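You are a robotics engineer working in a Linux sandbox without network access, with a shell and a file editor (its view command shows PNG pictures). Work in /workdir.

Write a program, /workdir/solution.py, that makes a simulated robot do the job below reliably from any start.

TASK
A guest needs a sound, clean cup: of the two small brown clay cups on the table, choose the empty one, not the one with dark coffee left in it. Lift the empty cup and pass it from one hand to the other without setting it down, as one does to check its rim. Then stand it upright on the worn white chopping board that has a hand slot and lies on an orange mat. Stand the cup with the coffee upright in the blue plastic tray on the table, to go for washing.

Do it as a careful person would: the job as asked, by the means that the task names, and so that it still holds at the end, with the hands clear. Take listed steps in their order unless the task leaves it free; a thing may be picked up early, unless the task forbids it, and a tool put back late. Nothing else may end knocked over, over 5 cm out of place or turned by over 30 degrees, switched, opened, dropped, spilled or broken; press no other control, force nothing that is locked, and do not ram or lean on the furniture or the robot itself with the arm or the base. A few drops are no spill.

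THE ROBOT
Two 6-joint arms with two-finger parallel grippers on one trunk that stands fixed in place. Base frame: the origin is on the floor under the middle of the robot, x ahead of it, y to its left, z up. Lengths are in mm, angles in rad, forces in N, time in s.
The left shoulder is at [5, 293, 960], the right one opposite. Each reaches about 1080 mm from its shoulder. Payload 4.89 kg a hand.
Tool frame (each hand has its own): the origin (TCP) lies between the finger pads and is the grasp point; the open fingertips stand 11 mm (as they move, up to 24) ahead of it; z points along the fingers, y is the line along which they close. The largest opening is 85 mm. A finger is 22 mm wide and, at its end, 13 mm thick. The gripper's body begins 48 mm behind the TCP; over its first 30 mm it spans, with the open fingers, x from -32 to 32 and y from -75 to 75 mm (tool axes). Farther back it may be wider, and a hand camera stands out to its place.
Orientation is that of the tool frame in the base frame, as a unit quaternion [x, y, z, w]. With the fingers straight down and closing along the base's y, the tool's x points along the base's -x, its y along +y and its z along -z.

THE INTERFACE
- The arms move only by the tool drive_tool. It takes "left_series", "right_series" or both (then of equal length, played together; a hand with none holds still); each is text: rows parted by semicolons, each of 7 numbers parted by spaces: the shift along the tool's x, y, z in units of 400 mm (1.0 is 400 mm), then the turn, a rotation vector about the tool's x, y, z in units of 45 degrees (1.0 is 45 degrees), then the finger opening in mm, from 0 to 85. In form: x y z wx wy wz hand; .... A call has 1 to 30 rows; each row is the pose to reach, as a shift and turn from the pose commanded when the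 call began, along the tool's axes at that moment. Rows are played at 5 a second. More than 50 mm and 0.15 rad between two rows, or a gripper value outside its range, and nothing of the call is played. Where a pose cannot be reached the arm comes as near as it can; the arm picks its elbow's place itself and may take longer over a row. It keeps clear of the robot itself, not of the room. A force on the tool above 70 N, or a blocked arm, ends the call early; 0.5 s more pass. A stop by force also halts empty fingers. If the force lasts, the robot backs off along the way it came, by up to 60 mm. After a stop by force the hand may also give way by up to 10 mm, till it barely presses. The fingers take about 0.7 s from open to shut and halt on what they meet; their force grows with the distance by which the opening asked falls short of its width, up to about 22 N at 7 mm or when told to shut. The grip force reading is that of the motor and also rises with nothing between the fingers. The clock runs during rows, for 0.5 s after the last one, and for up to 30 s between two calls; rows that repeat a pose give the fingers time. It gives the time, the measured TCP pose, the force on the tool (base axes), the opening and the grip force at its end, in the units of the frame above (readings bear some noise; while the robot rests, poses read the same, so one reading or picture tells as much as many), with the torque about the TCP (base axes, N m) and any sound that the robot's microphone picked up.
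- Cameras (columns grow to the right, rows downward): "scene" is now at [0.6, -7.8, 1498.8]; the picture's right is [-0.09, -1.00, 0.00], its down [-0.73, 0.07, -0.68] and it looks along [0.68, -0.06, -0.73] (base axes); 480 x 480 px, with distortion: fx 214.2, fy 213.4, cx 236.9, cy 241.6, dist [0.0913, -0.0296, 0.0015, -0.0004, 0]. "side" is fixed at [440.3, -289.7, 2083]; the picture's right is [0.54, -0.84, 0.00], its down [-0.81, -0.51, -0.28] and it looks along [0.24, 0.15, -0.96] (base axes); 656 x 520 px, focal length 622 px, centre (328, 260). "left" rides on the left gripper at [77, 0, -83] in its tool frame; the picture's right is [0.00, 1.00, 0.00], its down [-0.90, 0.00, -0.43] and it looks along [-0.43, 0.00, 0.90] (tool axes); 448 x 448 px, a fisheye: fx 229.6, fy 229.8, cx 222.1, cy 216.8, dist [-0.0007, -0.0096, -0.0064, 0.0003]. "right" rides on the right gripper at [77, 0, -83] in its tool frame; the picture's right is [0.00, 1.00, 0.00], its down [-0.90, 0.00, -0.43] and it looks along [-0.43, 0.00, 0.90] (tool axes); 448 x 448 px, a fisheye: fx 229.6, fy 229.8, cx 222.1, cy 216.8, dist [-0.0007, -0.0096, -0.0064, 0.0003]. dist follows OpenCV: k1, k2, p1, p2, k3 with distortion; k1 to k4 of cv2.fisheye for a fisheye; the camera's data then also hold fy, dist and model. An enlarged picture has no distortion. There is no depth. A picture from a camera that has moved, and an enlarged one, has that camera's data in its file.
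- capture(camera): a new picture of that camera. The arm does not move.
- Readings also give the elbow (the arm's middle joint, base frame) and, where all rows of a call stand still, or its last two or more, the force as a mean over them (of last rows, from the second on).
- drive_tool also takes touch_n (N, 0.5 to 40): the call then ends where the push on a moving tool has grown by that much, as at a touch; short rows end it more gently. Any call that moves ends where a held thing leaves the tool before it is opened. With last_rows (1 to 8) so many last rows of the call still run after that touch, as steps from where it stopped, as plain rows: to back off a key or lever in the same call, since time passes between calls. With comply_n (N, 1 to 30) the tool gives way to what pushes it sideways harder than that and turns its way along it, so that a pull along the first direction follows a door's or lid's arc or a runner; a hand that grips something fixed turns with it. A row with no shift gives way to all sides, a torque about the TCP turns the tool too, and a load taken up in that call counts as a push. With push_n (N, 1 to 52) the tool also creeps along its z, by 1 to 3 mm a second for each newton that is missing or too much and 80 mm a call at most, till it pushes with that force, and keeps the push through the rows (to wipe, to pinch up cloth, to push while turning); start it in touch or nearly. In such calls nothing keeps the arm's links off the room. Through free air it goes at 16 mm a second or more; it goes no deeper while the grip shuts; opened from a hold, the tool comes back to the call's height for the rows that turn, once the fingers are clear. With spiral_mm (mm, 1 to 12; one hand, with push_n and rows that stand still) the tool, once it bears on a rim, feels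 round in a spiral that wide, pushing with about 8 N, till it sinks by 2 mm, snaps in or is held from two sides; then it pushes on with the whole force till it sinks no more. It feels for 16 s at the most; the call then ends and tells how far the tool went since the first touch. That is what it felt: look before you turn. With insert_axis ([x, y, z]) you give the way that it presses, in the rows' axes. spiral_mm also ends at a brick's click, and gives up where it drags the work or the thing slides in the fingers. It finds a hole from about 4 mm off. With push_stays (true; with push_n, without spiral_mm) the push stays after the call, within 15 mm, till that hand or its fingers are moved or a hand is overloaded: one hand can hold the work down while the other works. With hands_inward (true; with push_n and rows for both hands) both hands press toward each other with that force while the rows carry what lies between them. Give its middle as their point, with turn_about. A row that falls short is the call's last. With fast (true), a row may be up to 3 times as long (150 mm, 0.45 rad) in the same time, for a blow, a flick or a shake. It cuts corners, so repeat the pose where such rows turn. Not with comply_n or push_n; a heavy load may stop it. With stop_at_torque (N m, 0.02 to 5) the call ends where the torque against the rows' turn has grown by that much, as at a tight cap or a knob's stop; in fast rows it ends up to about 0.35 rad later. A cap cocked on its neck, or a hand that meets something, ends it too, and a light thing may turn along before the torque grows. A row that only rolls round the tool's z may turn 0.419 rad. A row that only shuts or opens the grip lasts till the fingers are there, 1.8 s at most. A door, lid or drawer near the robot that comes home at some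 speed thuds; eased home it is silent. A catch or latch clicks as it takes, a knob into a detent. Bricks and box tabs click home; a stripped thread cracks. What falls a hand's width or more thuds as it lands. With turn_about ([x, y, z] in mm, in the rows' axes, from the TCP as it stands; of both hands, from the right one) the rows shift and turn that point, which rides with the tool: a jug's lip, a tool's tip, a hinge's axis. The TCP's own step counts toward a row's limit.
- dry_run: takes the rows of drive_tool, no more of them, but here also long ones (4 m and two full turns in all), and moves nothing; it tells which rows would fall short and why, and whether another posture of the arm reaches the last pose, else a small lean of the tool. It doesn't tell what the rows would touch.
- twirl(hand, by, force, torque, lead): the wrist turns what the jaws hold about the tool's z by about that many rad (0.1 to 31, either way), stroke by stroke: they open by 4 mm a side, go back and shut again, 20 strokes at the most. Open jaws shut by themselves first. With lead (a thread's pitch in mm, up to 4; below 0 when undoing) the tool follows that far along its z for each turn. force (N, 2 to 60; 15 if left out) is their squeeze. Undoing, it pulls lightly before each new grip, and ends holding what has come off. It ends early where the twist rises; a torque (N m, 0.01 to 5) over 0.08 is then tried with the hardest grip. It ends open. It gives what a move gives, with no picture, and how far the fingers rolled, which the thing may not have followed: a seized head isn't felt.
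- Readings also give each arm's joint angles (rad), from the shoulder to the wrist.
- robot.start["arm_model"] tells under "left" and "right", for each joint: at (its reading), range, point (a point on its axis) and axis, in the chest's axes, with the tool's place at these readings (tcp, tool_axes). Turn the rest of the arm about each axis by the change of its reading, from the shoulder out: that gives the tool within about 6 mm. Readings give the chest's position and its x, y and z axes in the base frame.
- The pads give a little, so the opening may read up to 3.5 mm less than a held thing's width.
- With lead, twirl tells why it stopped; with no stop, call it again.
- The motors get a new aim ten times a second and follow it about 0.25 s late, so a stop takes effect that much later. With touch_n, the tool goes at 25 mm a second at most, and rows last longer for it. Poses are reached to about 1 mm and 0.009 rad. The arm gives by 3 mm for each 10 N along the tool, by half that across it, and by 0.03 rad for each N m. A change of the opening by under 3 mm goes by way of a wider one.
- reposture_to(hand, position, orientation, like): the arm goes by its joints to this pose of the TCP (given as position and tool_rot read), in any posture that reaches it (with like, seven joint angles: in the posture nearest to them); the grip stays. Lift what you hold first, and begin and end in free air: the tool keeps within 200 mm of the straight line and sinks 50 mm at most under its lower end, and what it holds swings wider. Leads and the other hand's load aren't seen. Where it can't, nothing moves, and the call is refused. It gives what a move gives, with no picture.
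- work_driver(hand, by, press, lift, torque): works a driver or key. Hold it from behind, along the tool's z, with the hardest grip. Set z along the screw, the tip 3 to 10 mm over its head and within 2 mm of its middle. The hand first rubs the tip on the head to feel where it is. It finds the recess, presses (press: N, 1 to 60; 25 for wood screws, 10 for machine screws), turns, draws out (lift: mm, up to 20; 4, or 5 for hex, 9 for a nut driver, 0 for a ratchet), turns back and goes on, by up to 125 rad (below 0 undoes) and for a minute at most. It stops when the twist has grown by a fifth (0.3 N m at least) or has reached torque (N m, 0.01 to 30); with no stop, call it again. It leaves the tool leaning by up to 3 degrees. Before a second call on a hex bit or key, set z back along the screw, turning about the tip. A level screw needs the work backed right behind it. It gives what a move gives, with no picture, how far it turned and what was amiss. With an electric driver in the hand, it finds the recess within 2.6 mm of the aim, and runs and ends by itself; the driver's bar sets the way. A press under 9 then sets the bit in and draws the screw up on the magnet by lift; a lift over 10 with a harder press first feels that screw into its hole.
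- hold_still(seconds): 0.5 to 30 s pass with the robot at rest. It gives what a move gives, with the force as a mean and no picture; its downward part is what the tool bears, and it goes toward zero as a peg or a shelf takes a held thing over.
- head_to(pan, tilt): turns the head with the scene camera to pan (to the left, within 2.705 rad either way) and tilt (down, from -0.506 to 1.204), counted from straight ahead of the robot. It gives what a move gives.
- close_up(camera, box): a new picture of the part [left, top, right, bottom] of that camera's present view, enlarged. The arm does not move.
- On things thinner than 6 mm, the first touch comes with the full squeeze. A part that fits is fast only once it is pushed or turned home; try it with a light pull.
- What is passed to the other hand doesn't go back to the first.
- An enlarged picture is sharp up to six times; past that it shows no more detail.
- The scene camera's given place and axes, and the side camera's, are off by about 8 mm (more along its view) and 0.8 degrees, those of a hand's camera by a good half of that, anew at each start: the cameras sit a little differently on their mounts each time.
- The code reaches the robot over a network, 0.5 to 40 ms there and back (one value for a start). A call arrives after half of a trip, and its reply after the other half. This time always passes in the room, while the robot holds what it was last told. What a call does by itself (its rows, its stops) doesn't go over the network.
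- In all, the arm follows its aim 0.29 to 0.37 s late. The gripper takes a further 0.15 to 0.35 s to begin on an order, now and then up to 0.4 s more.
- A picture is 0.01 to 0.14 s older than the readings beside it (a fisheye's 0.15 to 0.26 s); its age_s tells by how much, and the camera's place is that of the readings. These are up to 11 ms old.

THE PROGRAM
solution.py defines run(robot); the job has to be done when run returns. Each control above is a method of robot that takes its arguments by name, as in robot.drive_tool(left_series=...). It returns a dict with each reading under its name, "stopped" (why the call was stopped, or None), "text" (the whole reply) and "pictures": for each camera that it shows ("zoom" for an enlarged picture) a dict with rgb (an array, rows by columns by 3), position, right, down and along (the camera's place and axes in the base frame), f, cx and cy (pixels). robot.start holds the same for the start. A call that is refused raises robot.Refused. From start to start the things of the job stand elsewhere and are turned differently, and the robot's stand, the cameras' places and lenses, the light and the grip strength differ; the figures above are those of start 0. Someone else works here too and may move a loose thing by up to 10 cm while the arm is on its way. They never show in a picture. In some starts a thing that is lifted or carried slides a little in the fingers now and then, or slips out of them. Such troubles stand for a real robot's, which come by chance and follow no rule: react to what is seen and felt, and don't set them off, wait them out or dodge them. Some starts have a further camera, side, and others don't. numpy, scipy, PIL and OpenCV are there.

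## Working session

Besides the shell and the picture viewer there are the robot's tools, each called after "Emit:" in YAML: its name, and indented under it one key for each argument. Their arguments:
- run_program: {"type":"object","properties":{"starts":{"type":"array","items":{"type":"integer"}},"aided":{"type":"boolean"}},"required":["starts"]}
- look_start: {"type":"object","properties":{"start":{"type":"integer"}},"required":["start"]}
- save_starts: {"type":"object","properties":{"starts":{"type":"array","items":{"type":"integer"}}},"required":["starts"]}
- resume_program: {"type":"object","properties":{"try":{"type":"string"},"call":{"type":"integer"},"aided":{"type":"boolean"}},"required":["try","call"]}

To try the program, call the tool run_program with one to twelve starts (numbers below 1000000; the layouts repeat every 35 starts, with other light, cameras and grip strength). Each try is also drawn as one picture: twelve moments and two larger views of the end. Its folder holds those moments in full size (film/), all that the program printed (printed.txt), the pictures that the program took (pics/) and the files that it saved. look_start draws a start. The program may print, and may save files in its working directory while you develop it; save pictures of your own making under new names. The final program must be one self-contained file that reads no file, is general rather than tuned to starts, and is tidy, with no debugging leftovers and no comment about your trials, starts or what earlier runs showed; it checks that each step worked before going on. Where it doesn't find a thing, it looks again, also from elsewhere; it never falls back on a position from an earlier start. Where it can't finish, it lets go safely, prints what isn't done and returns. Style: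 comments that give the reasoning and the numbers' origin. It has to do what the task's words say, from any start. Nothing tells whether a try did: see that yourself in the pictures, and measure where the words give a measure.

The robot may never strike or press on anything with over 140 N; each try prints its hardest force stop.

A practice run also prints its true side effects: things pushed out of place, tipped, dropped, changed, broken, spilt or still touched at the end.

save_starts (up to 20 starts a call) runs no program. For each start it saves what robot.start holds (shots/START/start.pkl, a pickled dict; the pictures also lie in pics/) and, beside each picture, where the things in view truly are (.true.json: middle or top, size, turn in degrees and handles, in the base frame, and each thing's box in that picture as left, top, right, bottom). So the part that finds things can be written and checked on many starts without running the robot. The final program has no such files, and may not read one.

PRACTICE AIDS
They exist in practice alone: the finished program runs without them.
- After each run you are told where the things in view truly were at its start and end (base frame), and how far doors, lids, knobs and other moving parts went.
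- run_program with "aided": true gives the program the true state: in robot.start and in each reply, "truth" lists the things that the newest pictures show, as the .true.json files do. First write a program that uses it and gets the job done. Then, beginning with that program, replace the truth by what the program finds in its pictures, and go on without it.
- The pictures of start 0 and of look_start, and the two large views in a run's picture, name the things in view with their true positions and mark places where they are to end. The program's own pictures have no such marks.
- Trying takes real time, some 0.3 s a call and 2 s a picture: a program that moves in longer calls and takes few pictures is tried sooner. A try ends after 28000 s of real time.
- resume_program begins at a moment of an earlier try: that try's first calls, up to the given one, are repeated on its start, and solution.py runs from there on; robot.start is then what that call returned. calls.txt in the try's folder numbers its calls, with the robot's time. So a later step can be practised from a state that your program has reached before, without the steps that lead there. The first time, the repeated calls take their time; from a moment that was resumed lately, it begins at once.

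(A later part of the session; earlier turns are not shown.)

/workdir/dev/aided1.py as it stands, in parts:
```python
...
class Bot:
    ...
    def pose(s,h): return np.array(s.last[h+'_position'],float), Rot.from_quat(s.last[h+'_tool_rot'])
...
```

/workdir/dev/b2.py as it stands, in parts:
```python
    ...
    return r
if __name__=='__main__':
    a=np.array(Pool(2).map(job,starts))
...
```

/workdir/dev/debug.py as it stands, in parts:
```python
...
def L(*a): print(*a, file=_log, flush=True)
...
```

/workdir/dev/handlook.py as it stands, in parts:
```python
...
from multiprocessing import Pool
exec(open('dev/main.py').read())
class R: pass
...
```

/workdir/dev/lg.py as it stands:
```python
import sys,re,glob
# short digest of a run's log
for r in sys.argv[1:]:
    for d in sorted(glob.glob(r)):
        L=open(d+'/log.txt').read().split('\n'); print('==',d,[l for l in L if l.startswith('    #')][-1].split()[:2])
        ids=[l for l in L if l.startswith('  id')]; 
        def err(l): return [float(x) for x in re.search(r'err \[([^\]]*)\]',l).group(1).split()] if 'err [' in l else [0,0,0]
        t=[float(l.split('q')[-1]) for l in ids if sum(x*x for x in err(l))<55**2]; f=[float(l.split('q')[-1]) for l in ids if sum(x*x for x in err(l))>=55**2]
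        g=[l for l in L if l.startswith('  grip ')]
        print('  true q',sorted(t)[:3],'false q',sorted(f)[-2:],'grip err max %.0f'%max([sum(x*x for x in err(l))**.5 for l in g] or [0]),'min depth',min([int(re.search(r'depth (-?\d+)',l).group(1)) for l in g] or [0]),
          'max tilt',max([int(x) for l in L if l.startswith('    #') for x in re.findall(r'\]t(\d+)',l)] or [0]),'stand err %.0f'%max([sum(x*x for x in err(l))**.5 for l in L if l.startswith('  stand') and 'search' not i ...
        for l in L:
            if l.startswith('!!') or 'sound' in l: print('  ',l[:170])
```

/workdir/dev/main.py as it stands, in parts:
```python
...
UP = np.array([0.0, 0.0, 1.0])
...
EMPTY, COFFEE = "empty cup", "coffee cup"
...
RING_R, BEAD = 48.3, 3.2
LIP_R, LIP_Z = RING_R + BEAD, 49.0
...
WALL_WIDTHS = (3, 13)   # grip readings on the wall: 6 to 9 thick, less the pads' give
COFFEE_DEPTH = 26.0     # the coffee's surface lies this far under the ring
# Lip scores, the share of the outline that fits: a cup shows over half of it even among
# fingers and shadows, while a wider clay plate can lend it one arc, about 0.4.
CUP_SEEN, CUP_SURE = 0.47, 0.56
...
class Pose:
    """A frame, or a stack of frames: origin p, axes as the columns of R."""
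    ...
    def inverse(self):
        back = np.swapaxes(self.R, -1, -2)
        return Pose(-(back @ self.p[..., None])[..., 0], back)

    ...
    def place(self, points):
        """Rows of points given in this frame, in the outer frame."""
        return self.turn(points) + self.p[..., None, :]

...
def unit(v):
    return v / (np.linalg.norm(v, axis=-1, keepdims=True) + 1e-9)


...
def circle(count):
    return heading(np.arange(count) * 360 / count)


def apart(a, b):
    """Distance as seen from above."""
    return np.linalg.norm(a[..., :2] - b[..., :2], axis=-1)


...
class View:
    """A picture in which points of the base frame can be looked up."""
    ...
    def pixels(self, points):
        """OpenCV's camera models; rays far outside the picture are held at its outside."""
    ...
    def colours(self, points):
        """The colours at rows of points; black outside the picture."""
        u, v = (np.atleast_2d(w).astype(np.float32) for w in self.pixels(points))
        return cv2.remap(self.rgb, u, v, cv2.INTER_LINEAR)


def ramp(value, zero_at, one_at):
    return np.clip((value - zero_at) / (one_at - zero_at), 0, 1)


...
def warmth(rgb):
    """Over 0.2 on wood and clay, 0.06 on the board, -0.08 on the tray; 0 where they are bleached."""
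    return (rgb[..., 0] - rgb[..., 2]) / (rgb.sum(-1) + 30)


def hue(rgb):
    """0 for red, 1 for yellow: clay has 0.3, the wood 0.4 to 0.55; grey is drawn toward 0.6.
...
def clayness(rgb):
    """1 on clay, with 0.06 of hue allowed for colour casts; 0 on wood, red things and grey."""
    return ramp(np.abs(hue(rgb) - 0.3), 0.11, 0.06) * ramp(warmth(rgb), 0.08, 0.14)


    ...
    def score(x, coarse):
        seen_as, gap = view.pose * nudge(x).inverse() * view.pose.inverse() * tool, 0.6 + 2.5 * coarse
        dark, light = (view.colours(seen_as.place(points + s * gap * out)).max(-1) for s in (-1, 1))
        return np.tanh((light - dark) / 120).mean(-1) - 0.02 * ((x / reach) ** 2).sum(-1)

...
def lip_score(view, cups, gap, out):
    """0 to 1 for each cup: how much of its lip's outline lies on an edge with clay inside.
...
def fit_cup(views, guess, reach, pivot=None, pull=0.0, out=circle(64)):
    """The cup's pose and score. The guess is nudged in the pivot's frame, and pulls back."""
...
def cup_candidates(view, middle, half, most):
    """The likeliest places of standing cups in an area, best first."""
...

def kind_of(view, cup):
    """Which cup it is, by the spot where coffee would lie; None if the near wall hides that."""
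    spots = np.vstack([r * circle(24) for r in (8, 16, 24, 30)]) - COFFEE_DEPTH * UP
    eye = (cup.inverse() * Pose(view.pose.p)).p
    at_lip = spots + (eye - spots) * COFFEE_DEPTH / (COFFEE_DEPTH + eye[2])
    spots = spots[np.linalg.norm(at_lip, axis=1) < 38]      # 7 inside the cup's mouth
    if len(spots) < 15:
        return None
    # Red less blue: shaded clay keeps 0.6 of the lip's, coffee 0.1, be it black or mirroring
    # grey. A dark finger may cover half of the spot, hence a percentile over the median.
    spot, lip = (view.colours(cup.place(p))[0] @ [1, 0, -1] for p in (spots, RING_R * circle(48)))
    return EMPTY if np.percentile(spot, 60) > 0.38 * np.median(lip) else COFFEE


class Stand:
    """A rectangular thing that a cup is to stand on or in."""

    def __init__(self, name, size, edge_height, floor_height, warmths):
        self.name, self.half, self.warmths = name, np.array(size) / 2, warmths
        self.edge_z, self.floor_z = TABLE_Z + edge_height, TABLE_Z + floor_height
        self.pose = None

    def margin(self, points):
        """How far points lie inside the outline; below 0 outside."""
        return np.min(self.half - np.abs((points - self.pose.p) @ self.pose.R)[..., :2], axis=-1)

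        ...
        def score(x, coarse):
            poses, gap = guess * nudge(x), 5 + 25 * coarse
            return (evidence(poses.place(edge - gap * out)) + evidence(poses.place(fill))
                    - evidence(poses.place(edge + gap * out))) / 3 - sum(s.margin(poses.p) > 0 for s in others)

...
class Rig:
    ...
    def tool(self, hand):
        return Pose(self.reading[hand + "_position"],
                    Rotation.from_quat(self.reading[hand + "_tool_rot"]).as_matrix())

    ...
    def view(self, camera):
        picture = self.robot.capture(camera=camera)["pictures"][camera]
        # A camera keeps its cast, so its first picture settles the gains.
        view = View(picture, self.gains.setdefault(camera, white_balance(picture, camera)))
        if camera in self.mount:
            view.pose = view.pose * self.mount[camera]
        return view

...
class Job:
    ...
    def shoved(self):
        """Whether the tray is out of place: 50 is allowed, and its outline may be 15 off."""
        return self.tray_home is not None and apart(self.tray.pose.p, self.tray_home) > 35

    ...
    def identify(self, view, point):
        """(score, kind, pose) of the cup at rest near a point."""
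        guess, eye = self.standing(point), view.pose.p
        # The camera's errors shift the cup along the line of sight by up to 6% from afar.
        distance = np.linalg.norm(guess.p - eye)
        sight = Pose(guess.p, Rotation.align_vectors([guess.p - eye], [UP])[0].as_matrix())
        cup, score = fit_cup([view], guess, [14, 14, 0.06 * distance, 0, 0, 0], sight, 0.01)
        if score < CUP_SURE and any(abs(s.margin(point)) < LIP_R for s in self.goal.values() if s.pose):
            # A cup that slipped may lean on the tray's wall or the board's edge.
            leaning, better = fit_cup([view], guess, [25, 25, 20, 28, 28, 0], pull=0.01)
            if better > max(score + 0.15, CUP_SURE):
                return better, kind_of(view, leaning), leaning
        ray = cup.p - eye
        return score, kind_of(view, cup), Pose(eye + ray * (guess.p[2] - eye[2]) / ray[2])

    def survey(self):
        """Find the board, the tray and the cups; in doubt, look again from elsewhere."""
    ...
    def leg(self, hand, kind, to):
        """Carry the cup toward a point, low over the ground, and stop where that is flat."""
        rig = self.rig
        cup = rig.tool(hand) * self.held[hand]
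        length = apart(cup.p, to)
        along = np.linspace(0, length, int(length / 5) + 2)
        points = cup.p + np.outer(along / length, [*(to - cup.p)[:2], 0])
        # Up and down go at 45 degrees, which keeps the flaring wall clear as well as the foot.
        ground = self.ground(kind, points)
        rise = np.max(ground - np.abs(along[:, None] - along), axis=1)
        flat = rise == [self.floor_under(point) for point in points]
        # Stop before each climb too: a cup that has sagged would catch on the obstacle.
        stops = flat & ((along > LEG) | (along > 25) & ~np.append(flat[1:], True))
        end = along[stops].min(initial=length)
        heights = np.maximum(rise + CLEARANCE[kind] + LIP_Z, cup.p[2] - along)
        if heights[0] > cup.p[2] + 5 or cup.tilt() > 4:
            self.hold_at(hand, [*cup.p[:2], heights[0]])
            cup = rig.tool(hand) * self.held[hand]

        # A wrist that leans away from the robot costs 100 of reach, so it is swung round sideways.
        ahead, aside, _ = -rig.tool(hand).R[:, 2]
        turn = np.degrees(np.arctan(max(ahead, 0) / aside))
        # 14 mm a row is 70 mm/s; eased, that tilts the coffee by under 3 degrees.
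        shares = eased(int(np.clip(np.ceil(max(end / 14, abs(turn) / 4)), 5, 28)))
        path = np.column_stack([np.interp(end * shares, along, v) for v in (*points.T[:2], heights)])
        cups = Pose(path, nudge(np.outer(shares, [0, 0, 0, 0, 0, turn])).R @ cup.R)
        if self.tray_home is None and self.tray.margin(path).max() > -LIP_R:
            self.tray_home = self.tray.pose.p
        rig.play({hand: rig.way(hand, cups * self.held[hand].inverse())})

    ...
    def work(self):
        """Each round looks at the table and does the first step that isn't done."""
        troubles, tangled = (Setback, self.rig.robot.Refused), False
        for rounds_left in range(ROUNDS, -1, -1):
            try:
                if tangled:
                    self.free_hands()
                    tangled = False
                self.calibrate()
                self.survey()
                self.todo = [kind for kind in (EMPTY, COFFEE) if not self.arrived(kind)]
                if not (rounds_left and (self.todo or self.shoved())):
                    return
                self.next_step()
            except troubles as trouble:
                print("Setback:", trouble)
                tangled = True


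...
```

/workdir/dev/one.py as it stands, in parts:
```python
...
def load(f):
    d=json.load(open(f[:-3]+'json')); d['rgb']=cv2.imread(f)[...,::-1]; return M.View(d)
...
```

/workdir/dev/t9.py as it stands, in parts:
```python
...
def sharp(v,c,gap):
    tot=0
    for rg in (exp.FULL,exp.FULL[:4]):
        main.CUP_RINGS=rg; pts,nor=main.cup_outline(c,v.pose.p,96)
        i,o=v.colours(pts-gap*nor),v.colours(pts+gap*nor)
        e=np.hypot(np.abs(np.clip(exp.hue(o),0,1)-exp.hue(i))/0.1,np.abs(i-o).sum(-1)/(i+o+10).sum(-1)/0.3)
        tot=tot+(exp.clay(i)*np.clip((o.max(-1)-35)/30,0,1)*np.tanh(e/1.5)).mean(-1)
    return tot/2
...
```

```bash
cd /workdir; python3 - <<'E'
s=open('dev/main.py').read()
def rep(a,b):
    global s
    assert s.count(a)==1,(s.count(a),a); s=s.replace(a,b)
rep("turn = np.degrees(np.arctan(max(ahead, 0) / aside))","turn = np.copysign(np.degrees(np.arctan2(max(ahead, 0), abs(aside))), aside)")
rep('''        troubles, tangled = (Setback, self.rig.robot.Refused), False
''','''        # A fit or a path that degenerates (ValueError) must not leave a cup hanging in the hand.
        troubles, tangled = (Setback, self.rig.robot.Refused, ValueError), False
''')
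open('dev/main.py','w').write(s)
E
python3 dev/lg.py 'runs/027_*'; grep -v '^    #' runs/027_start104/log.txt | cut -c1-130 | sed -n 1,200p | awk '/deliver left/{f=1} f' | head -70
```

```text
== runs/027_start104 ['#120', 't178.7']
  true q [0.39, 0.41, 0.42] false q [0.37, 0.46] grip err max 7 min depth 15 max tilt 4 stand err 7
== runs/027_start107 ['#77', 't130.7']
  true q [0.61, 0.67, 0.67] false q [] grip err max 4 min depth 23 max tilt 5 stand err 26
== runs/027_start112 ['#89', 't140.5']
  true q [0.38, 0.47, 0.49] false q [0.4, 0.46] grip err max 3 min depth 24 max tilt 2 stand err 24
== runs/027_start115 ['#88', 't141.0']
  true q [0.24, 0.33, 0.43] false q [0.4, 0.42] grip err max 3 min depth 23 max tilt 3 stand err 12
== runs/027_start130 ['#79', 't129.7']
  true q [0.67, 0.67, 0.7] false q [] grip err max 3 min depth 22 max tilt 3 stand err 12
== runs/027_start134 ['#94', 't150.1']
  true q [0.34, 0.51, 0.51] false q [0.53, 0.55] grip err max 2 min depth 23 max tilt 2 stand err 16
== runs/027_start151 ['#77', 't129.8']
  true q [0.39, 0.41, 0.58] false q [0.46, 0.53] grip err max 4 min depth 21 max tilt 3 stand err 23
== runs/027_start153 ['#80', 't135.5']
  true q [0.61, 0.62, 0.64] false q [0.16, 0.41] grip err max 4 min depth 18 max tilt 3 stand err 17
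== runs/027_start3152 ['#82', 't137.4']
  true q [0.61, 0.64, 0.68] false q [] grip err max 7 min depth 21 max tilt 4 stand err 46
== runs/027_start9462 ['#82', 't137.0']
  true q [0.61, 0.66, 0.72] false q [0.34, 0.5] grip err max 4 min depth 24 max tilt 3 stand err 11
> deliver left empty cup
  grip left 1 err [-0.1 -0.1 -2.2] tilt 0.7/2 depth 30 ['0.84', '0.86']
  stand chopping board [718.7 374.1 911. ] err [-5.3  1.1] q0.26 0.26
  grip left 1 err [-1.4 -0.3 -1.9] tilt 1.8/2 depth 31 ['0.62', '0.77']
  stand chopping board [718.7 374.1 911. ] err [-5.3  1.1] q0.15 0.16
  grip left 1 err [-1.   0.1 -2.4] tilt 2.4/2 depth 31 ['0.87', '0.86']
  stand chopping board [718.7 374.1 911. ] err [-5.3  1.1] q0.26 0.26
  grip left 1 err [-1.1 -0.7 -1.5] tilt 2.4/2 depth 31 ['0.94', '0.85']
  stand chopping board [718.7 374.1 911. ] err [-5.3  1.1] q0.47 0.50
  grip left 1 err [-0.7 -0.8 -1.5] tilt 2.4/2 depth 31 ['0.95', '0.92']
  stand chopping board [718.7 374.1 911. ] err [-5.3  1.1] q0.63 0.64
> lower left
  id empty cup [716.8 372.7 960. ] err [-2.2 -0.3  0. ] tilt 0.0/0 q0.88
> survey
  stand chopping board [756.9 380.2 911. ] err [32.9  7.2] q0.81 search
  stand tray [ 721.  -319.9  929. ] err [41.  -4.9] q0.61 search
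  id empty cup [742.7 378.3 960. ] err [23.7  5.3  0. ] tilt 0.0/0 q0.87
  id coffee cup [838.  -12.9 949. ] err [28.   6.1  0. ] tilt 0.0/0 q0.56
  id coffee cup [978.6 -40.7 949. ] err [168.6 -21.7   0. ] tilt 0.0/0 q0.34
  id empty cup [790.1 770.1 949. ] err [ 71.1 397.1 -11. ] tilt 0.0/0 q0.19
  id None [ 967.9 -696.6  949. ] err [ 157.9 -677.6    0. ] tilt 0.0/0 q0.06
  id empty cup [744.9 387.7 960. ] err [25.9 14.7  0. ] tilt 0.0/0 q0.85
  id coffee cup [836.5  -9.6 949. ] err [26.5  9.4  0. ] tilt 0.0/0 q0.43
  id coffee cup [968.6 -36.5 949. ] err [158.6 -17.5   0. ] tilt 0.0/0 q0.34
  id empty cup [925.9  28.4 949. ] err [115.9  47.4   0. ] tilt 0.0/0 q0.21
  id empty cup [737.2 365.9 960. ] err [18.2 -7.1  0. ] tilt 0.0/0 q0.64
  id coffee cup [833.6 -18.8 949. ] err [23.6  0.2  0. ] tilt 0.0/0 q0.55
  id coffee cup [974.8 -49.3 949. ] err [164.8 -30.3   0. ] tilt 0.0/0 q0.34
  id empty cup [ 949.3 -709.8  949. ] err [ 139.3 -690.8    0. ] tilt 0.0/0 q0.05
  id empty cup [712.7 365.7 960. ] err [-6.3 -7.3  0. ] tilt 0.0/0 q0.95
  id coffee cup [801.7 -19.9 949. ] err [-8.3 -0.9  0. ] tilt 0.0/0 q0.41
  id empty cup [713.2 373.2 960. ] err [-5.8  0.2  0. ] tilt 0.0/0 q0.86
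  id coffee cup [810.7 -22.9 949. ] err [ 0.7 -3.9  0. ] tilt 0.0/0 q0.39
  id empty cup [ 859.6 -417.2  953. ] err [  49.6 -398.2    4. ] tilt 0.0/0 q0.22
  stand tray [ 675.7 -311.6  929. ] err [-4.3  3.4] q0.61 0.47
  stand chopping board [717.3 372.5 911. ] err [-6.7 -0.5] q0.76 0.47
  surveyed [('empty cup', 'err [-6.3 -7.3  0. ] tilt 0.0/0'), ('coffee cup', 'err [-14.8   7.3   0. ] tilt 0.0/0')]
> pick right coffee cup 0.0 15.0
  bearing -180
  id coffee cup [807.6 -19.1 949. ] err [-2.4 -0.1  0. ] tilt 0.0/0 q0.59
  id empty cup [934.1 -31.1 949. ] err [124.1 -12.1   0. ] tilt 0.0/0 q0.37
  id coffee cup [805.2 -16.3 949. ] err [-4.8  2.7  0. ] tilt 0.0/0 q0.59
  id empty cup [927.8  -5.9 949. ] err [117.8  13.1   0. ] tilt 0.0/0 q0.46
> take right
  grip right 1 err [ 0.1 -3.5 -5.6] tilt 3.9/0 depth 15 ['0.56', '0.62']
> deliver right coffee cup
  grip right 1 err [ 0.1 -3.5 -5.6] tilt 3.9/0 depth 15 ['0.64', '0.62']
  stand tray [ 675.7 -311.6  929. ] err [-4.3  3.4] q0.14 0.12
  grip right 1 err [-4.5  1.9  1.9] tilt 5.1/4 depth 24 ['0.71', '0.81']
  stand tray [ 675.7 -311.6  929. ] err [-4.3  3.4] q0.21 0.19
  grip right 1 err [-5.6  2.5  1.4] tilt 0.3/1 depth 24 ['0.82', '0.82']
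  stand tray [ 675.7 -311.6  929. ] err [-4.3  3.4] q0.23 0.26
  grip right 1 err [-4.7  2.2  1. ] tilt 0.3/1 depth 24 ['0.92', '0.88']
  stand tray [ 675.7 -311.6  929. ] err [-4.3  3.4] q0.58 0.55
  grip right 1 err [-4.6  2.3  1.4] tilt 0.3/1 depth 24 ['0.95', '0.97']
  stand tray [ 675.7 -311.6  929. ] err [-4.3  3.4] q0.53 0.54
> lower right
  id coffee cup [ 679.5 -313.5  953. ] err [-1.5  0.5  0. ] tilt 0.0/0 q0.87
> survey
  stand chopping board [757.7 380.  911. ] err [33.7  7. ] q0.79 search
  stand tray [ 721.3 -321.5  929. ] err [41.3 -6.5] q0.50 search
  id coffee cup [ 706.9 -314.   953. ] err [25.9 -0.   0. ] tilt 0.0/0 q0.95
  id empty cup [742.9 378.4 960. ] err [23.9  5.4  0. ] tilt 0.0/0 q0.86
  stand tray [ 678.1 -309.7  929. ] err [-1.9  5.3] q0.53 0.45
  stand chopping board [718.6 373.2 911. ] err [-5.4  0.2] q0.76 0.45
  surveyed [('empty cup', 'err [-15.2  -1.4   0. ] tilt 0.0/0'), ('coffee cup', 'err [-17.3  11.6   0. ] tilt 0.0/0')]
```

```bash
cd /workdir; grep -n 'stand tray\|^> ' runs/027_start3152/log.txt | cut -c1-110 | sed -n 1,40p | grep -v 'take\|lower'; grep '  id\|^> ' runs/027_start112/log.txt | tail -22 | cut -c1-110; ls runs/027_start104/*.pkl | sed -n 19,45p | xargs -n1 basename | tr '\n' ' '; cat dev/pk.py
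```

```text
2:> work
10:> survey
14:  stand tray [ 732.6 -353.3  929. ] err [-17.4   6.7] q0.80 search
17:  stand tray [ 732.6 -353.3  929. ] err [-17.4   6.7] q0.59 0.59
20:> pick right empty cup -18.0 65.0
32:> hand_over right left
47:> deliver left empty cup
68:> survey
72:  stand tray [ 731.2 -354.3  929. ] err [-18.8   5.7] q0.80 search
75:  stand tray [ 731.2 -354.3  929. ] err [-18.8   5.7] q0.58 0.67
78:> pick right coffee cup 0.0 15.0
90:> deliver right coffee cup
92:  stand tray [ 764.7 -364.   929. ] err [14.7 -4. ] q0.38 0.23
95:  stand tray [ 764.7 -364.   929. ] err [14.7 -4. ] q0.53 0.54
98:  stand tray [ 764.7 -364.   929. ] err [14.7 -4. ] q0.54 0.51
104:> survey
108:  stand tray [ 731.2 -354.1  929. ] err [-18.8   5.9] q0.76 search
111:  stand tray [ 731.2 -354.1  929. ] err [-18.8   5.9] q0.62 0.68
  id coffee cup [951.1 -53.1 949. ] err [154.1 -30.1   0. ] tilt 0.0/0 q0.37
  id coffee cup [ 882.4 -681.4  949. ] err [  85.4 -658.4    0. ] tilt 0.0/0 q0.10
  id empty cup [740.4 375.6 960. ] err [14.4  1.6  0. ] tilt 0.0/0 q0.82
  id coffee cup [795.5 -31.1 949. ] err [-1.5 -8.1  0. ] tilt 0.0/0 q0.50
  id coffee cup [932.8 -50.4 949. ] err [135.8 -27.4   0. ] tilt 0.0/0 q0.38
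  id empty cup [806.9 784.3 949. ] err [ 80.9 410.3 -11. ] tilt 0.0/0 q0.19
  id empty cup [768.  386.6 960. ] err [42.  12.6  0. ] tilt 0.0/0 q0.81
  id coffee cup [824.3 -27.6 949. ] err [27.3 -4.6  0. ] tilt 0.0/0 q0.49
  id coffee cup [970.1 -55.4 949. ] err [173.1 -32.4   0. ] tilt 0.0/0 q0.34
  id coffee cup [ 914.1 -678.3  949. ] err [ 117.1 -655.3    0. ] tilt 0.0/0 q0.07
  id empty cup [722.3 367.5 960. ] err [-3.7 -6.5  0. ] tilt 0.0/0 q0.91
  id coffee cup [792.1 -23.6 949. ] err [-4.9 -0.6  0. ] tilt 0.0/0 q0.52
  id empty cup [723.5 372.5 960. ] err [-2.5 -1.5  0. ] tilt 0.0/0 q0.86
  id coffee cup [793.8 -28.1 949. ] err [-3.2 -5.1  0. ] tilt 0.0/0 q0.38
  id empty cup [ 860.9 -121.   949. ] err [ 63.9 -98.    0. ] tilt 0.0/0 q0.22
> pick right coffee cup 0.0 15.0
  id coffee cup [793.2 -22.9 949. ] err [-3.8  0.1  0. ] tilt 0.0/0 q0.69
  id empty cup [929.9   9.5 949. ] err [132.9  32.5   0. ] tilt 0.0/0 q0.40
  id coffee cup [795.  -23.4 949. ] err [-2.  -0.4  0. ] tilt 0.0/0 q0.47
  id empty cup [920.3 -19.3 949. ] err [123.3   3.7   0. ] tilt 0.0/0 q0.46
> take right
> deliver right coffee cup
p027_right.pkl p032_right.pkl p034_right.pkl p036_right.pkl p037_left.pkl p039_right.pkl p040_left.pkl p044_left.pkl p045_right.pkl p049_left.pkl p051_left.pkl p053_left.pkl p055_left.pkl p057_left.pkl p061_left.pkl p064_scene.pkl p065_zoom.pkl p066_zoom.pkl p067_zoom.pkl p068_zoom.pkl p069_zoom.pkl p071_scene.pkl p072_zoom.pkl p073_zoom.pkl p074_zoom.pkl p075_zoom.pkl p077_scene.pkl import sys,pickle,cv2,numpy as np
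out,cols,sz=sys.argv[1],int(sys.argv[2]),int(sys.argv[3]); ims=[]
for f in sys.argv[4:]:
    im=pickle.load(open(f,'rb'))[0]['rgb'][...,::-1]; im=cv2.resize(im,(sz,sz),interpolation=cv2.INTER_AREA).copy(); cv2.putText(im,f[5:-4],(3,14),0,.45,(0,255,0),1); ims.append(im)
while len(ims)%cols: ims.append(np.zeros((sz,sz,3),np.uint8))
cv2.imwrite(out,np.vstack([np.hstack(ims[i:i+cols]) for i in range(0,len(ims),cols)]))
```

```bash
cd /workdir; cat > dev/lips.py <<'E'
# draws, for logged pictures, the fitted lip with each point's clayness (inner ring) and edge (outer ring)
import sys,pickle,cv2; sys.path.insert(0,'dev')
import main as M, numpy as np
class R: start={}
ims=[]
for f in sys.argv[1:]:
    p,s=pickle.load(open(f,'rb')); cam=s['cam']; v=M.View(p)
    if cam in s['mount']: v.pose=v.pose*M.Pose(*s['mount'][cam])
    c=np.array(min([t for t in s['truth'] if 'cup' in t['name'] and 'centre' in t],key=lambda t:t['centre'][1])['centre'])+[0,0,23]
    cup,q=M.fit_cup([v],M.Pose(c),[40,40,25,0,0,0] if cam=='zoom' else [10,10,10,0,0,0])
    u,w=v.pixels(cup.place(M.circle(64)*80)); x0,y0=u.min(),w.min(); k=480/max(np.ptp(u),np.ptp(w))
    im=cv2.warpAffine((v.rgb[...,::-1]*1.0).clip(0,255).astype(np.uint8),np.array([[k,0,-k*x0],[0,k,-k*y0]]),(480,480),flags=cv2.INTER_CUBIC)
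    gap=max(1.1,1.3*np.linalg.norm(v.pose.p-cup.p)/v.lens['f'])+1.5; out=M.circle(32)
    ring=cup.place(M.RING_R*out); ray=M.unit(ring-v.pose.p); ac=M.unit(np.cross(ray,np.cross(M.UP,out)))
    i=v.colours(ring+(M.BEAD-gap)*ac)[0]; o=v.colours(ring+(M.BEAD+gap)*ac)[0]
    sc=np.array([M.lip_score(v,cup,gap,out[j:j+1]).item() for j in range(32)]); cl=M.clayness(i)
    U,W=v.pixels(ring+(M.BEAD+9)*ac)
    for a,b,x,y in zip(U,W,sc,cl):
        cv2.circle(im,(int(k*(a-x0)),int(k*(b-y0))),4,(255*(1-float(y)),255*float(x),255*(1-float(x))*float(y)),-1)
    cv2.putText(im,f'{f[9:]} {q:.2f}',(3,14),0,.5,(0,255,0),1); ims.append(im)
    print(f,round(q,2),'clay',cl.mean().round(2),'inner',np.median(i,0).round(),np.percentile(M.hue(i),[10,50,90]).round(2),'outer',np.percentile(o.max(-1),[10,50,90]).round())
while len(ims)%3: ims.append(np.zeros((480,480,3),np.uint8))
cv2.imwrite('dev/m.png',np.vstack([np.hstack(ims[i:i+3]) for i in range(0,len(ims),3)]))
E
ls runs/027_start104/*.pkl | xargs -n1 basename | tail -28 | tr '\n' ' '; echo;  ls runs/027_start112/*.pkl | xargs -n1 basename | tail -24 | tr '\n' ' '
```

```text
p073_zoom.pkl p074_zoom.pkl p075_zoom.pkl p077_scene.pkl p078_zoom.pkl p079_zoom.pkl p080_zoom.pkl p081_zoom.pkl p083_left.pkl p085_left.pkl p088_right.pkl p090_right.pkl p092_right.pkl p093_left.pkl p096_right.pkl p098_right.pkl p103_right.pkl p104_right.pkl p107_right.pkl p110_right.pkl p112_right.pkl p114_right.pkl p118_right.pkl p121_scene.pkl p122_zoom.pkl p123_zoom.pkl p124_right.pkl p125_left.pkl 
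p053_zoom.pkl p054_zoom.pkl p055_zoom.pkl p056_zoom.pkl p058_scene.pkl p059_zoom.pkl p060_zoom.pkl p061_zoom.pkl p062_zoom.pkl p064_scene.pkl p065_zoom.pkl p066_zoom.pkl p067_zoom.pkl p068_zoom.pkl p070_left.pkl p072_left.pkl p075_right.pkl p077_right.pkl p079_right.pkl p080_left.pkl p083_right.pkl p085_right.pkl p090_right.pkl p091_right.pkl 
```

```bash
cd /workdir; A=runs/027_start104; B=runs/027_start112; python3 dev/lips.py $A/p073_zoom.pkl $A/p088_right.pkl $A/p098_right.pkl $B/p060_zoom.pkl $B/p075_right.pkl $B/p085_right.pkl
```

```text
runs/027_start104/p073_zoom.pkl 0.57 clay 1.0 inner [106.  49.  29.] [0.28 0.29 0.3 ] outer [ 71. 148. 201.]
runs/027_start104/p088_right.pkl 0.4 clay 0.6 inner [118.  75.  59.] [0.22 0.31 0.36] outer [ 58. 110. 217.]
runs/027_start104/p098_right.pkl 0.56 clay 0.98 inner [103.  51.  31.] [0.28 0.29 0.31] outer [ 61. 120. 177.]
runs/027_start112/p060_zoom.pkl 0.44 clay 1.0 inner [99. 52. 33.] [0.29 0.31 0.32] outer [ 67.  97. 141.]
runs/027_start112/p075_right.pkl 0.34 clay 0.51 inner [90. 61. 49.] [0.29 0.34 0.56] outer [ 31.  77. 187.]
runs/027_start112/p085_right.pkl 0.52 clay 0.92 inner [91. 53. 33.] [0.31 0.32 0.37] outer [ 49. 102. 187.]
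```

View /workdir/dev/m.png

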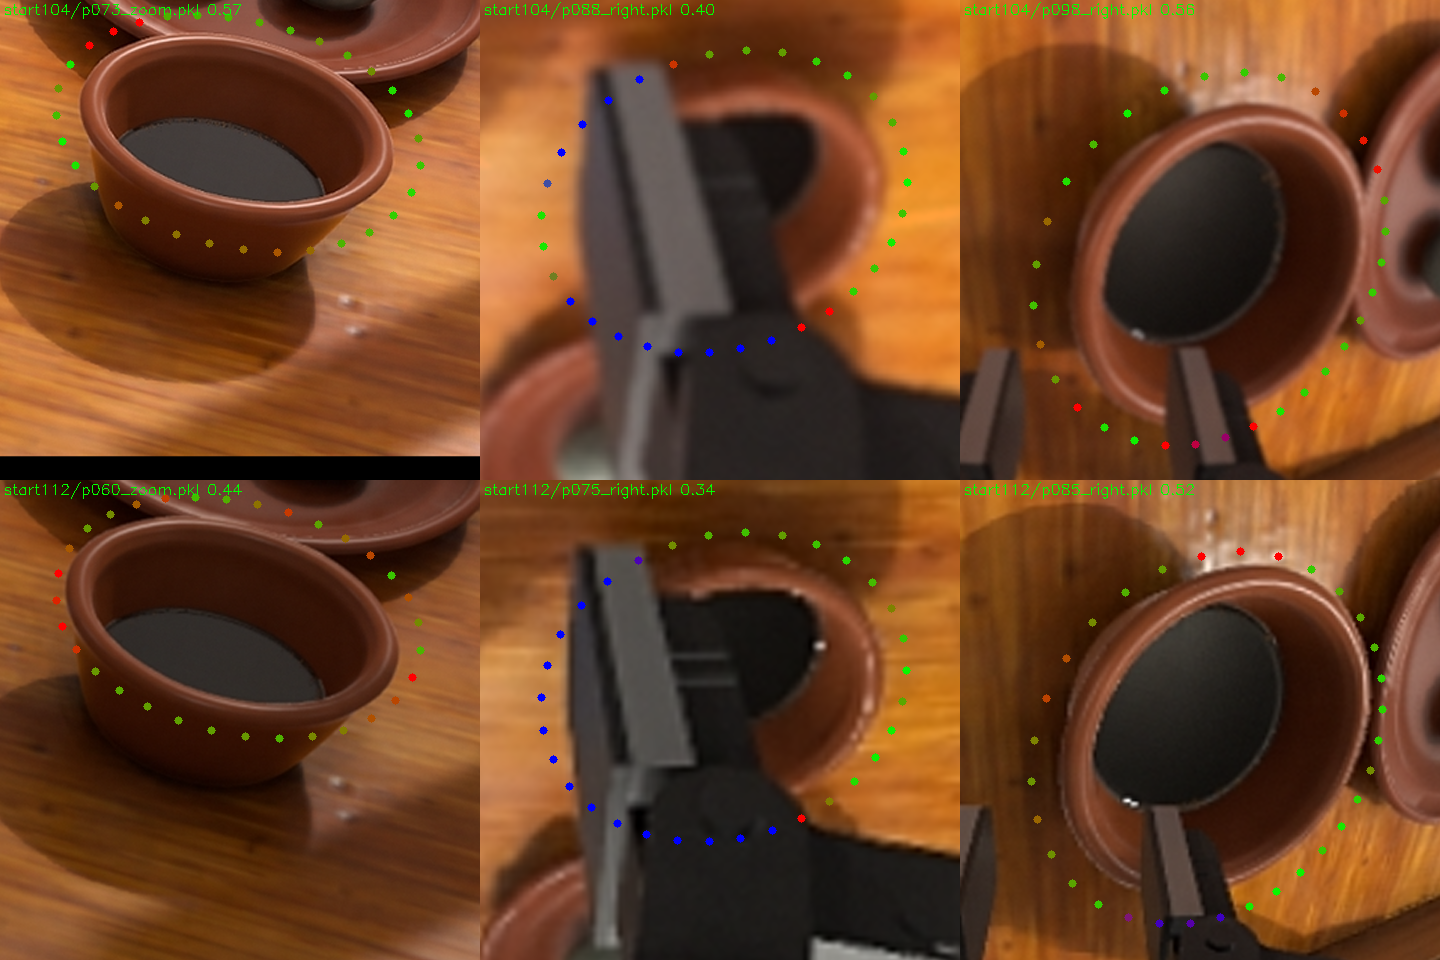

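```bash
cd /workdir; cat > dev/cof.py <<'E'
import sys,glob,pickle,numpy as np
sys.path.insert(0,'dev')
from multiprocessing import Pool
import main as M
class R: start={}
def through(view,cup,spots):
    eye=(cup.inverse()*M.Pose(view.pose.p)).p
    at=spots+(eye-spots)*26/(26+eye[2]); return np.linalg.norm(at,axis=1)
def edge(view,cup,r,g):
    out=M.circle(48); out=out[through(view,cup,r*out-26*M.UP)<38]
    if len(out)<6: return 0
    i,o=(view.colours(cup.place(k*out-26*M.UP))[0] for k in(r-g,r+g))
    return (M.clayness(o)*M.ramp(M.warmth(i),.16,.1)).mean()
def one(f):
    p,s=pickle.load(open(f,'rb')); cam=s['cam']; w=s['where']
    if cam=='scene' or not('sight' in w or w==['survey']): return []
    C=np.array([t['centre'] for t in s['truth'] if 'cup' in t['name'] and 'centre' in t]+[[9e3,9e3,0]]); out=[]
    v=M.View(p); j=M.Job(R)
    if cam in s['mount']: v.pose=v.pose*M.Pose(*s['mount'][cam])
    if cam=='zoom':
        e=v.pose.p; u=np.array([(p['rgb'].shape[1]/2-p['cx'])/p['f'],(p['rgb'].shape[0]/2-p['cy'])/p['f'],1]); a=v.pose.R@u; pts=[e+a*(952-e[2])/a[2]]
    else: pts=M.cup_candidates(v,np.array(s[cam+'_position'])+[60,0,0],(260,260),4)
    for pt in pts:
        sc,k,c=j.identify(v,pt)
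        if k==M.COFFEE:
            dist=np.linalg.norm(c.p-v.pose.p); sight=M.Pose(c.p,M.Rotation.align_vectors([c.p-v.pose.p],[M.UP])[0].as_matrix())
            cup,_=M.fit_cup([v],c,[14,14,.06*dist,0,0,0],sight,.01)
            out.append((f,cam=='zoom',M.apart(C,c.p).min()<(60 if cam=='zoom' else 25),sc,[edge(v,cup,r,g) for r,g in((36,6),(36,8),(38,7),(34,6))]))
    return out
if __name__=='__main__':
    F=sorted(glob.glob('runs/01[3-7]_*/p*.pkl')+glob.glob('runs/027_*/p*.pkl'))
    with Pool(2) as P: D=sum(P.map(one,F,8),[])
    pickle.dump(D,open('/tmp/cof.pkl','wb')); np.set_printoptions(precision=2,suppress=True,linewidth=160)
    for z in(1,0):
        for t in(1,0):
            a=np.array([[d[3],*d[4]] for d in D if d[1]==z and d[2]==t and d[3]>.25]); print('zoom' if z else 'hand',t,len(a)); print(np.percentile(a,[0,5,25,50] if t else [50,90,100],axis=0).T)
E
time python3 dev/cof.py
```

```text
zoom 1 175
[[0.36 0.52 0.62 0.7 ]
 [0.   0.26 0.91 1.  ]
 [0.   0.24 0.94 1.  ]
 [0.   0.22 0.96 1.  ]
 [0.   0.23 0.82 0.97]]
zoom 0 37
[[0.36 0.39 0.4 ]
 [0.14 0.2  0.27]
 [0.19 0.25 0.28]
 [0.18 0.23 0.25]
 [0.15 0.2  0.21]]
hand 1 260
[[0.29 0.35 0.58 0.68]
 [0.   0.07 0.49 0.81]
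 [0.   0.06 0.51 0.82]
 [0.   0.02 0.48 0.79]
 [0.   0.06 0.47 0.74]]
hand 0 38
[[0.4  0.42 0.45]
 [0.12 0.24 0.32]
 [0.17 0.31 0.37]
 [0.15 0.25 0.37]
 [0.13 0.26 0.32]]
real	5m51.329s
user	10m9.951s
sys	1m9.317s
```

```bash
cd /workdir; python3 - <<'E'
import pickle,numpy as np
D=pickle.load(open('/tmp/cof.pkl','rb'))
print('zoom',[(d[0][9:-9],round(float(d[3]),2),round(float(d[4][1]),2)) for d in D if d[1] and d[2] and d[3]<.58])
print('hand',[(round(float(d[3]),2),round(float(d[4][1]),2)) for d in D if not d[1] and d[2] and .42<d[3]<.58])
print('low edge',[(d[0][9:-9],round(float(d[3]),2),round(float(d[4][1]),2)) for d in D if d[1] and d[2] and d[4][1]<.4])
E
```

```text
zoom [('start10/p008', 0.57, 0.89), ('start14/p008', 0.57, 1.0), ('start14/p054', 0.57, 1.0), ('start23/p008', 0.48, 1.0), ('start23/p057', 0.54, 1.0), ('start23/p082', 0.5, 1.0), ('start33/p008', 0.53, 1.0), ('start33/p064', 0.53, 1.0), ('start34/p057', 0.54, 1.0), ('start37/p008', 0.57, 1.0), ('start38/p008', 0.36, 1.0), ('start38/p058', 0.46, 1.0), ('start42/p008', 0.56, 1.0), ('start23/p008', 0.47, 1.0), ('start23/p015', 0.55, 1.0), ('start23/p022', 0.5, 1.0), ('start23/p079', 0.43, 1.0), ('start23/p086', 0.47, 1.0), ('start104/p008', 0.55, 1.0), ('start104/p020', 0.56, 1.0), ('start104/p066', 0.45, 1.0), ('start104/p073', 0.55, 1.0), ('start104/p079', 0.58, 1.0), ('start112/p008', 0.57, 1.0), ('start112/p054', 0.57, 0.98), ('start112/p066', 0.56, 1.0)]
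hand [(0.43, 0.48), (0.58, 0.93), (0.43, 0.88), (0.48, 0.08), (0.52, 0.06), (0.58, 0.95), (0.49, 0.04), (0.47, 0.86), (0.53, 0.0), (0.53, 0.98), (0.44, 0.33), (0.47, 0.01), (0.55, 0.93), (0.58, 0.94), (0.54, 0.02), (0.46, 0.71), (0.42, 0.7), (0.54, 0.0), (0.46, 1.0), (0.56, 0.98), (0.55, 0.91), (0.47, 0.53), (0.51, 0.39), (0.47, 1.0), (0.58, 0.94), (0.53, 0.26), (0.53, 0.92), (0.55, 1.0), (0.5, 0.83), (0.52, 0.95), (0.57, 0.94), (0.48, 0.08)]
low edge [('start25/p008', 0.65, 0.32), ('start25/p066', 0.71, 0.32), ('start46/p008', 0.74, 0.0), ('start46/p015', 0.76, 0.0), ('start46/p022', 0.69, 0.37), ('start46/p077', 0.76, 0.0), ('start46/p084', 0.77, 0.0), ('start46/p091', 0.69, 0.37), ('start25/p008', 0.68, 0.32), ('start25/p055', 0.67, 0.32), ('start46/p008', 0.74, 0.0), ('start46/p054', 0.73, 0.0), ('start115/p008', 0.62, 0.01), ('start115/p061', 0.63, 0.01), ('start130/p082', 0.83, 0.05)]
```

```bash
cd /workdir; python3 - <<'E'
s=open('dev/main.py').read()
def rep(a,b):
    global s
    assert s.count(a)==1,(s.count(a),a); s=s.replace(a,b)
a=s.index("def kind_of(view, cup):"); b=s.index("class Stand:")
s=s[:a]+'''def contents(view, cup):
    """Which cup it is (None if the near wall hides that), and a bonus for the cup's score."""
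    eye = (cup.inverse() * Pose(view.pose.p)).p

    def in_sight(radii):
        """Rings at the coffee's level, as far as they show 7 inside the cup's mouth."""
        spots = np.vstack([r * circle(48) for r in radii]) - COFFEE_DEPTH * UP
        at_lip = spots + (eye - spots) * COFFEE_DEPTH / (COFFEE_DEPTH + eye[2])
        return spots[np.linalg.norm(at_lip, axis=1) < 38]

    spots = in_sight([8, 16, 24, 30])
    if len(spots) < 30:
        return None, 0.0
    # Red less blue: shaded clay keeps 0.6 of the lip's, coffee 0.1, be it black or mirroring
    # grey. A dark finger may cover half of the spot, hence a percentile over the median.
    spot, lip = (view.colours(cup.place(p))[0] @ [1, 0, -1] for p in (spots, RING_R * circle(48)))
    if np.percentile(spot, 60) > 0.38 * np.median(lip):
        return EMPTY, 0.0
    # In shade and before other clay things the lip is faint, but the coffee's edge stays sharp.
    # Grey food on a clay plate matches it by a third at most.
    edge = in_sight([COFFEE_R])
    coffee, wall = (view.colours(cup.place(edge * [k, k, 1]))[0] for k in (0.78, 1.22))
    return COFFEE, 0.2 * ramp(np.mean(clayness(wall) * ramp(warmth(coffee), 0.16, 0.1)), 0.4, 0.9)


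'''+s[b:]
rep('''COFFEE_DEPTH = 26.0     # the coffee's surface lies this far under the ring
''','''COFFEE_DEPTH = 26.0     # the coffee's surface lies this far under the ring
COFFEE_R = 36.0
''')
rep('''        if score < CUP_SURE and any(abs(s.margin(point)) < LIP_R for s in self.goal.values() if s.pose):
''','''        ray = cup.p - eye
        at_rest = Pose(eye + ray * (guess.p[2] - eye[2]) / ray[2])
        if score < CUP_SURE and any(abs(s.margin(point)) < LIP_R for s in self.goal.values() if s.pose):
''')
rep('''                return better, kind_of(view, leaning), leaning
        ray = cup.p - eye
        return score, kind_of(view, cup), Pose(eye + ray * (guess.p[2] - eye[2]) / ray[2])
''','''                cup, at_rest, score = leaning, leaning, better
        kind, bonus = contents(view, cup)
        return score + bonus, kind, at_rest
''')
rep('''        """Whether the tray is out of place: 50 is allowed, and its outline may be 15 off."""
        return self.tray_home is not None and apart(self.tray.pose.p, self.tray_home) > 35''',
'''        """Whether the tray is out of place: 50 is allowed, and two fits may differ by 30."""
        return self.tray_home is not None and apart(self.tray.pose.p, self.tray_home) > 40''')
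open('dev/main.py','w').write(s)
E
cat > dev/shove.py <<'E'

# ================= forced shove (development only): one crossing is flown under the tray's rim
_H = {'done': False, 'drop': False}
_leg0 = Job.leg
def _leg(s, hand, kind, to):
    cup = s.rig.tool(hand) * s.held[hand]
    if kind == COFFEE and not _H['done'] and s.tray.margin(cup.p) > -100:
        _H['done'] = True; L('## shove'); z = s.tray.edge_z; s.tray.edge_z = 901.0; f = s.tray.floor_z; s.tray.floor_z = 900.0
        global LEG
        old, LEG = LEG, _H['len']
        try: _leg0(s, hand, kind, to)
        finally: s.tray.edge_z = z; s.tray.floor_z = f; LEG = old
        if _H['drop']: s.rig.reading = s.rig.robot.drive_tool(**{hand + '_series': ';'.join(f'0 0 0 0 0 0 {w}' for w in (16, 16, 16, 0, 0, 0))})
    else: _leg0(s, hand, kind, to)
Job.leg = _leg
_run3 = run
def run(robot):
    x = int([t for t in robot.start['truth'] if 'cup' in t['name']][0]['centre'][0])
    _H['drop'] = x % 2 == 0; _H['len'] = 180.0 if x % 3 else 130.0; print('shove', _H)
    _run3(robot)
E
cat dev/main.py dev/debug.py dev/shove.py > solution.py; python3 -c "import solution"
```

```text
(no output)
```

Emit:
run_program:
  starts: [112,1050,130,3152]
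  aided: true

```text
start 112: the program ran to its end; ended at 144 s after 91 calls; force stops 0; side effects: none; picture: runs/028_start112/film.png
truly, at the start (base frame, mm): clay salsa cup middle [604.0, 45.0, 926.0], turned -42.0 degrees; worn chopping board top [724.0, 373.0, 911.0], turned -93.0 degrees; clay salsa cup middle [797.0, -23.0, 926.0], turned -107.0 degrees; plastic tray middle [685.0, -361.0, 914.0], turned -1.0 degrees
truly, at the end (base frame, mm): clay salsa cup middle [721.0, 376.0, 937.0], turned 31.0 degrees; worn chopping board top [724.0, 373.0, 911.0], turned -93.0 degrees; clay salsa cup middle [673.0, -365.0, 930.0], turned -108.0 degrees; plastic tray middle [685.0, -361.0, 914.0], turned -1.0 degrees; non-slip mat middle [758.0, 488.0, 901.0], turned -85.0 degrees; worn chopping board middle [724.0, 373.0, 906.0], turned -93.0 degrees; fourth table drawer middle [734.0, -515.0, 782.0], slid to 0.0 (shut 0.0, open 330.0); second table drawer middle [734.0, 635.0, 782.0], slid to 0.0 (shut 0.0, open 330.0); plum tomato middle [822.0, 784.0, 929.0]; kitchen timer dial middle [910.0, -670.0, 948.0], turned to 0.0 degrees (shut 0.0, open 355.0)
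truly, parts that move: fourth table drawer slides from 0 (shut) to 330 (open) mm: 0 at the start, 0 to 0 on the way, 0 at the end; second table drawer slides from 0 (shut) to 330 (open) mm: 0 at the start, 0 to 0 on the way, 0 at the end; kitchen timer dial turns from 0 (shut) to 355 (open) degrees: 0 at the start, 0 to 0 on the way, 0 at the end; third table drawer slides from 0 (shut) to 330 (open) mm: 0 at the start, 0 to 0 on the way, 0 at the end; tortilla press lever turns from -1 (shut) to 112 (open) degrees: 112 at the start, 112 to 112 on the way, 112 at the end; kitchen scale tare button slides from 0 (shut) to 2 (open) mm: -0 at the start, -0 to -0 on the way, -0 at the end
shove {'done': False, 'drop': True, 'len': 180.0}
Done.

start 1050: the program ran to its end; ended at 131 s after 89 calls; force stops 0; side effects: none; picture: runs/028_start1050/film.png
truly, at the start (base frame, mm): clay salsa cup middle [651.0, -51.0, 926.0], turned -130.0 degrees; worn chopping board top [724.0, 323.0, 911.0], turned -93.0 degrees; clay salsa cup middle [779.0, -209.0, 926.0], turned -175.0 degrees; plastic tray middle [700.0, -460.0, 914.0], turned -90.0 degrees; worn chopping board middle [724.0, 323.0, 906.0], turned -93.0 degrees; tortilla press lever middle [970.0, -201.0, 1170.0], turned to 112.0 degrees (shut -1.0, open 112.0); non-slip mat middle [758.0, 438.0, 901.0], turned -85.0 degrees
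truly, at the end (base frame, mm): clay salsa cup middle [719.0, 324.0, 937.0], turned -63.0 degrees; worn chopping board top [724.0, 323.0, 911.0], turned -93.0 degrees; clay salsa cup middle [697.0, -460.0, 930.0], turned -173.0 degrees; plastic tray middle [700.0, -460.0, 914.0], turned -90.0 degrees; non-slip mat middle [758.0, 438.0, 901.0], turned -85.0 degrees; worn chopping board middle [724.0, 323.0, 906.0], turned -93.0 degrees; plum tomato middle [822.0, 734.0, 929.0]; fourth table drawer middle [734.0, -565.0, 782.0], slid to 0.0 (shut 0.0, open 330.0); second table drawer middle [734.0, 585.0, 782.0], slid to 0.0 (shut 0.0, open 330.0); plum tomato middle [808.0, 803.0, 930.0]
truly, parts that move: tortilla press lever turns from -1 (shut) to 112 (open) degrees: 112 at the start, 112 to 112 on the way, 112 at the end; fourth table drawer slides from 0 (shut) to 330 (open) mm: 0 at the start, 0 to 0 on the way, 0 at the end; second table drawer slides from 0 (shut) to 330 (open) mm: 0 at the start, 0 to 0 on the way, 0 at the end; third table drawer slides from 0 (shut) to 330 (open) mm: 0 at the start, 0 to 0 on the way, 0 at the end; kitchen timer dial turns from 0 (shut) to 355 (open) degrees: 0 at the start, 0 to 0 on the way, 0 at the end
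shove {'done': False, 'drop': False, 'len': 130.0}
Done.

start 130: the program ran to its end; ended at 257 s after 164 calls; force stops 0; side effects: none; picture: runs/028_start130/film.png
truly, at the start (base frame, mm): clay salsa cup middle [675.0, 7.0, 926.0], turned -102.0 degrees; worn chopping board top [724.0, 323.0, 911.0], turned -93.0 degrees; clay salsa cup middle [708.0, -181.0, 926.0], turned -101.0 degrees; plastic tray middle [700.0, -460.0, 914.0], turned -90.0 degrees; worn chopping board middle [724.0, 323.0, 906.0], turned -93.0 degrees; third table drawer middle [734.0, 10.0, 782.0], slid to 0.0 (shut 0.0, open 330.0); non-slip mat middle [758.0, 438.0, 901.0], turned -85.0 degrees
truly, at the end (base frame, mm): clay salsa cup middle [726.0, 335.0, 937.0], turned 14.0 degrees; worn chopping board top [724.0, 323.0, 911.0], turned -93.0 degrees; clay salsa cup middle [705.0, -493.0, 930.0], turned -103.0 degrees; plastic tray middle [706.0, -482.0, 914.0], turned -93.0 degrees; non-slip mat middle [758.0, 438.0, 901.0], turned -85.0 degrees; worn chopping board middle [724.0, 323.0, 906.0], turned -93.0 degrees; plum tomato middle [822.0, 734.0, 929.0]; fourth table drawer middle [734.0, -565.0, 782.0], slid to 0.0 (shut 0.0, open 330.0); second table drawer middle [734.0, 585.0, 782.0], slid to 0.0 (shut 0.0, open 330.0); plum tomato middle [808.0, 803.0, 930.0]
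truly, parts that move: third table drawer slides from 0 (shut) to 330 (open) mm: 0 at the start, 0 to 0 on the way, 0 at the end; fourth table drawer slides from 0 (shut) to 330 (open) mm: 0 at the start, 0 to 0 on the way, 0 at the end; second table drawer slides from 0 (shut) to 330 (open) mm: 0 at the start, 0 to 0 on the way, 0 at the end; tortilla press lever turns from -1 (shut) to 112 (open) degrees: 112 at the start, 112 to 112 on the way, 112 at the end; kitchen timer dial turns from 0 (shut) to 355 (open) degrees: 0 at the start, 0 to 0 on the way, 0 at the end
shove {'done': False, 'drop': False, 'len': 130.0}
Setback: the fingers met something over the tray
Done.

start 3152: the program ran to its end; ended at 249 s after 145 calls; force stops 0; side effects: tray was pushed out of place; picture: runs/028_start3152/film.png
truly, at the start (base frame, mm): clay salsa cup middle [648.0, 65.0, 926.0], turned 26.0 degrees; worn chopping board top [774.0, 423.0, 911.0], turned -93.0 degrees; clay salsa cup middle [679.0, -117.0, 926.0], turned 118.0 degrees; plastic tray middle [750.0, -360.0, 914.0], turned -90.0 degrees; worn chopping board middle [774.0, 423.0, 906.0], turned -93.0 degrees
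truly, at the end (base frame, mm): clay salsa cup middle [770.0, 420.0, 937.0], turned 96.0 degrees; worn chopping board top [774.0, 423.0, 911.0], turned -93.0 degrees; clay salsa cup middle [798.0, -396.0, 930.0], turned 128.0 degrees; plastic tray middle [807.0, -386.0, 914.0], turned -83.0 degrees; worn chopping board middle [774.0, 423.0, 906.0], turned -93.0 degrees; non-slip mat middle [808.0, 538.0, 901.0], turned -85.0 degrees; fourth table drawer middle [784.0, -465.0, 782.0], slid to 0.0 (shut 0.0, open 330.0)
truly, parts that move: fourth table drawer slides from 0 (shut) to 330 (open) mm: 0 at the start, 0 to 0 on the way, 0 at the end; second table drawer slides from 0 (shut) to 330 (open) mm: 0 at the start, 0 to 0 on the way, 0 at the end; third table drawer slides from 0 (shut) to 330 (open) mm: 0 at the start, 0 to 0 on the way, 0 at the end; tortilla press lever turns from -1 (shut) to 112 (open) degrees: 112 at the start, 112 to 112 on the way, 112 at the end; kitchen timer dial turns from 0 (shut) to 355 (open) degrees: 0 at the start, 0 to 0 on the way, 0 at the end; tortilla press lid turns from 0 (shut) to 108 (open) degrees: 108 at the start, 108 to 108 on the way, 108 at the end
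shove {'done': False, 'drop': True, 'len': 130.0}
Setback: the tray isn't under the coffee cup
Done.
```

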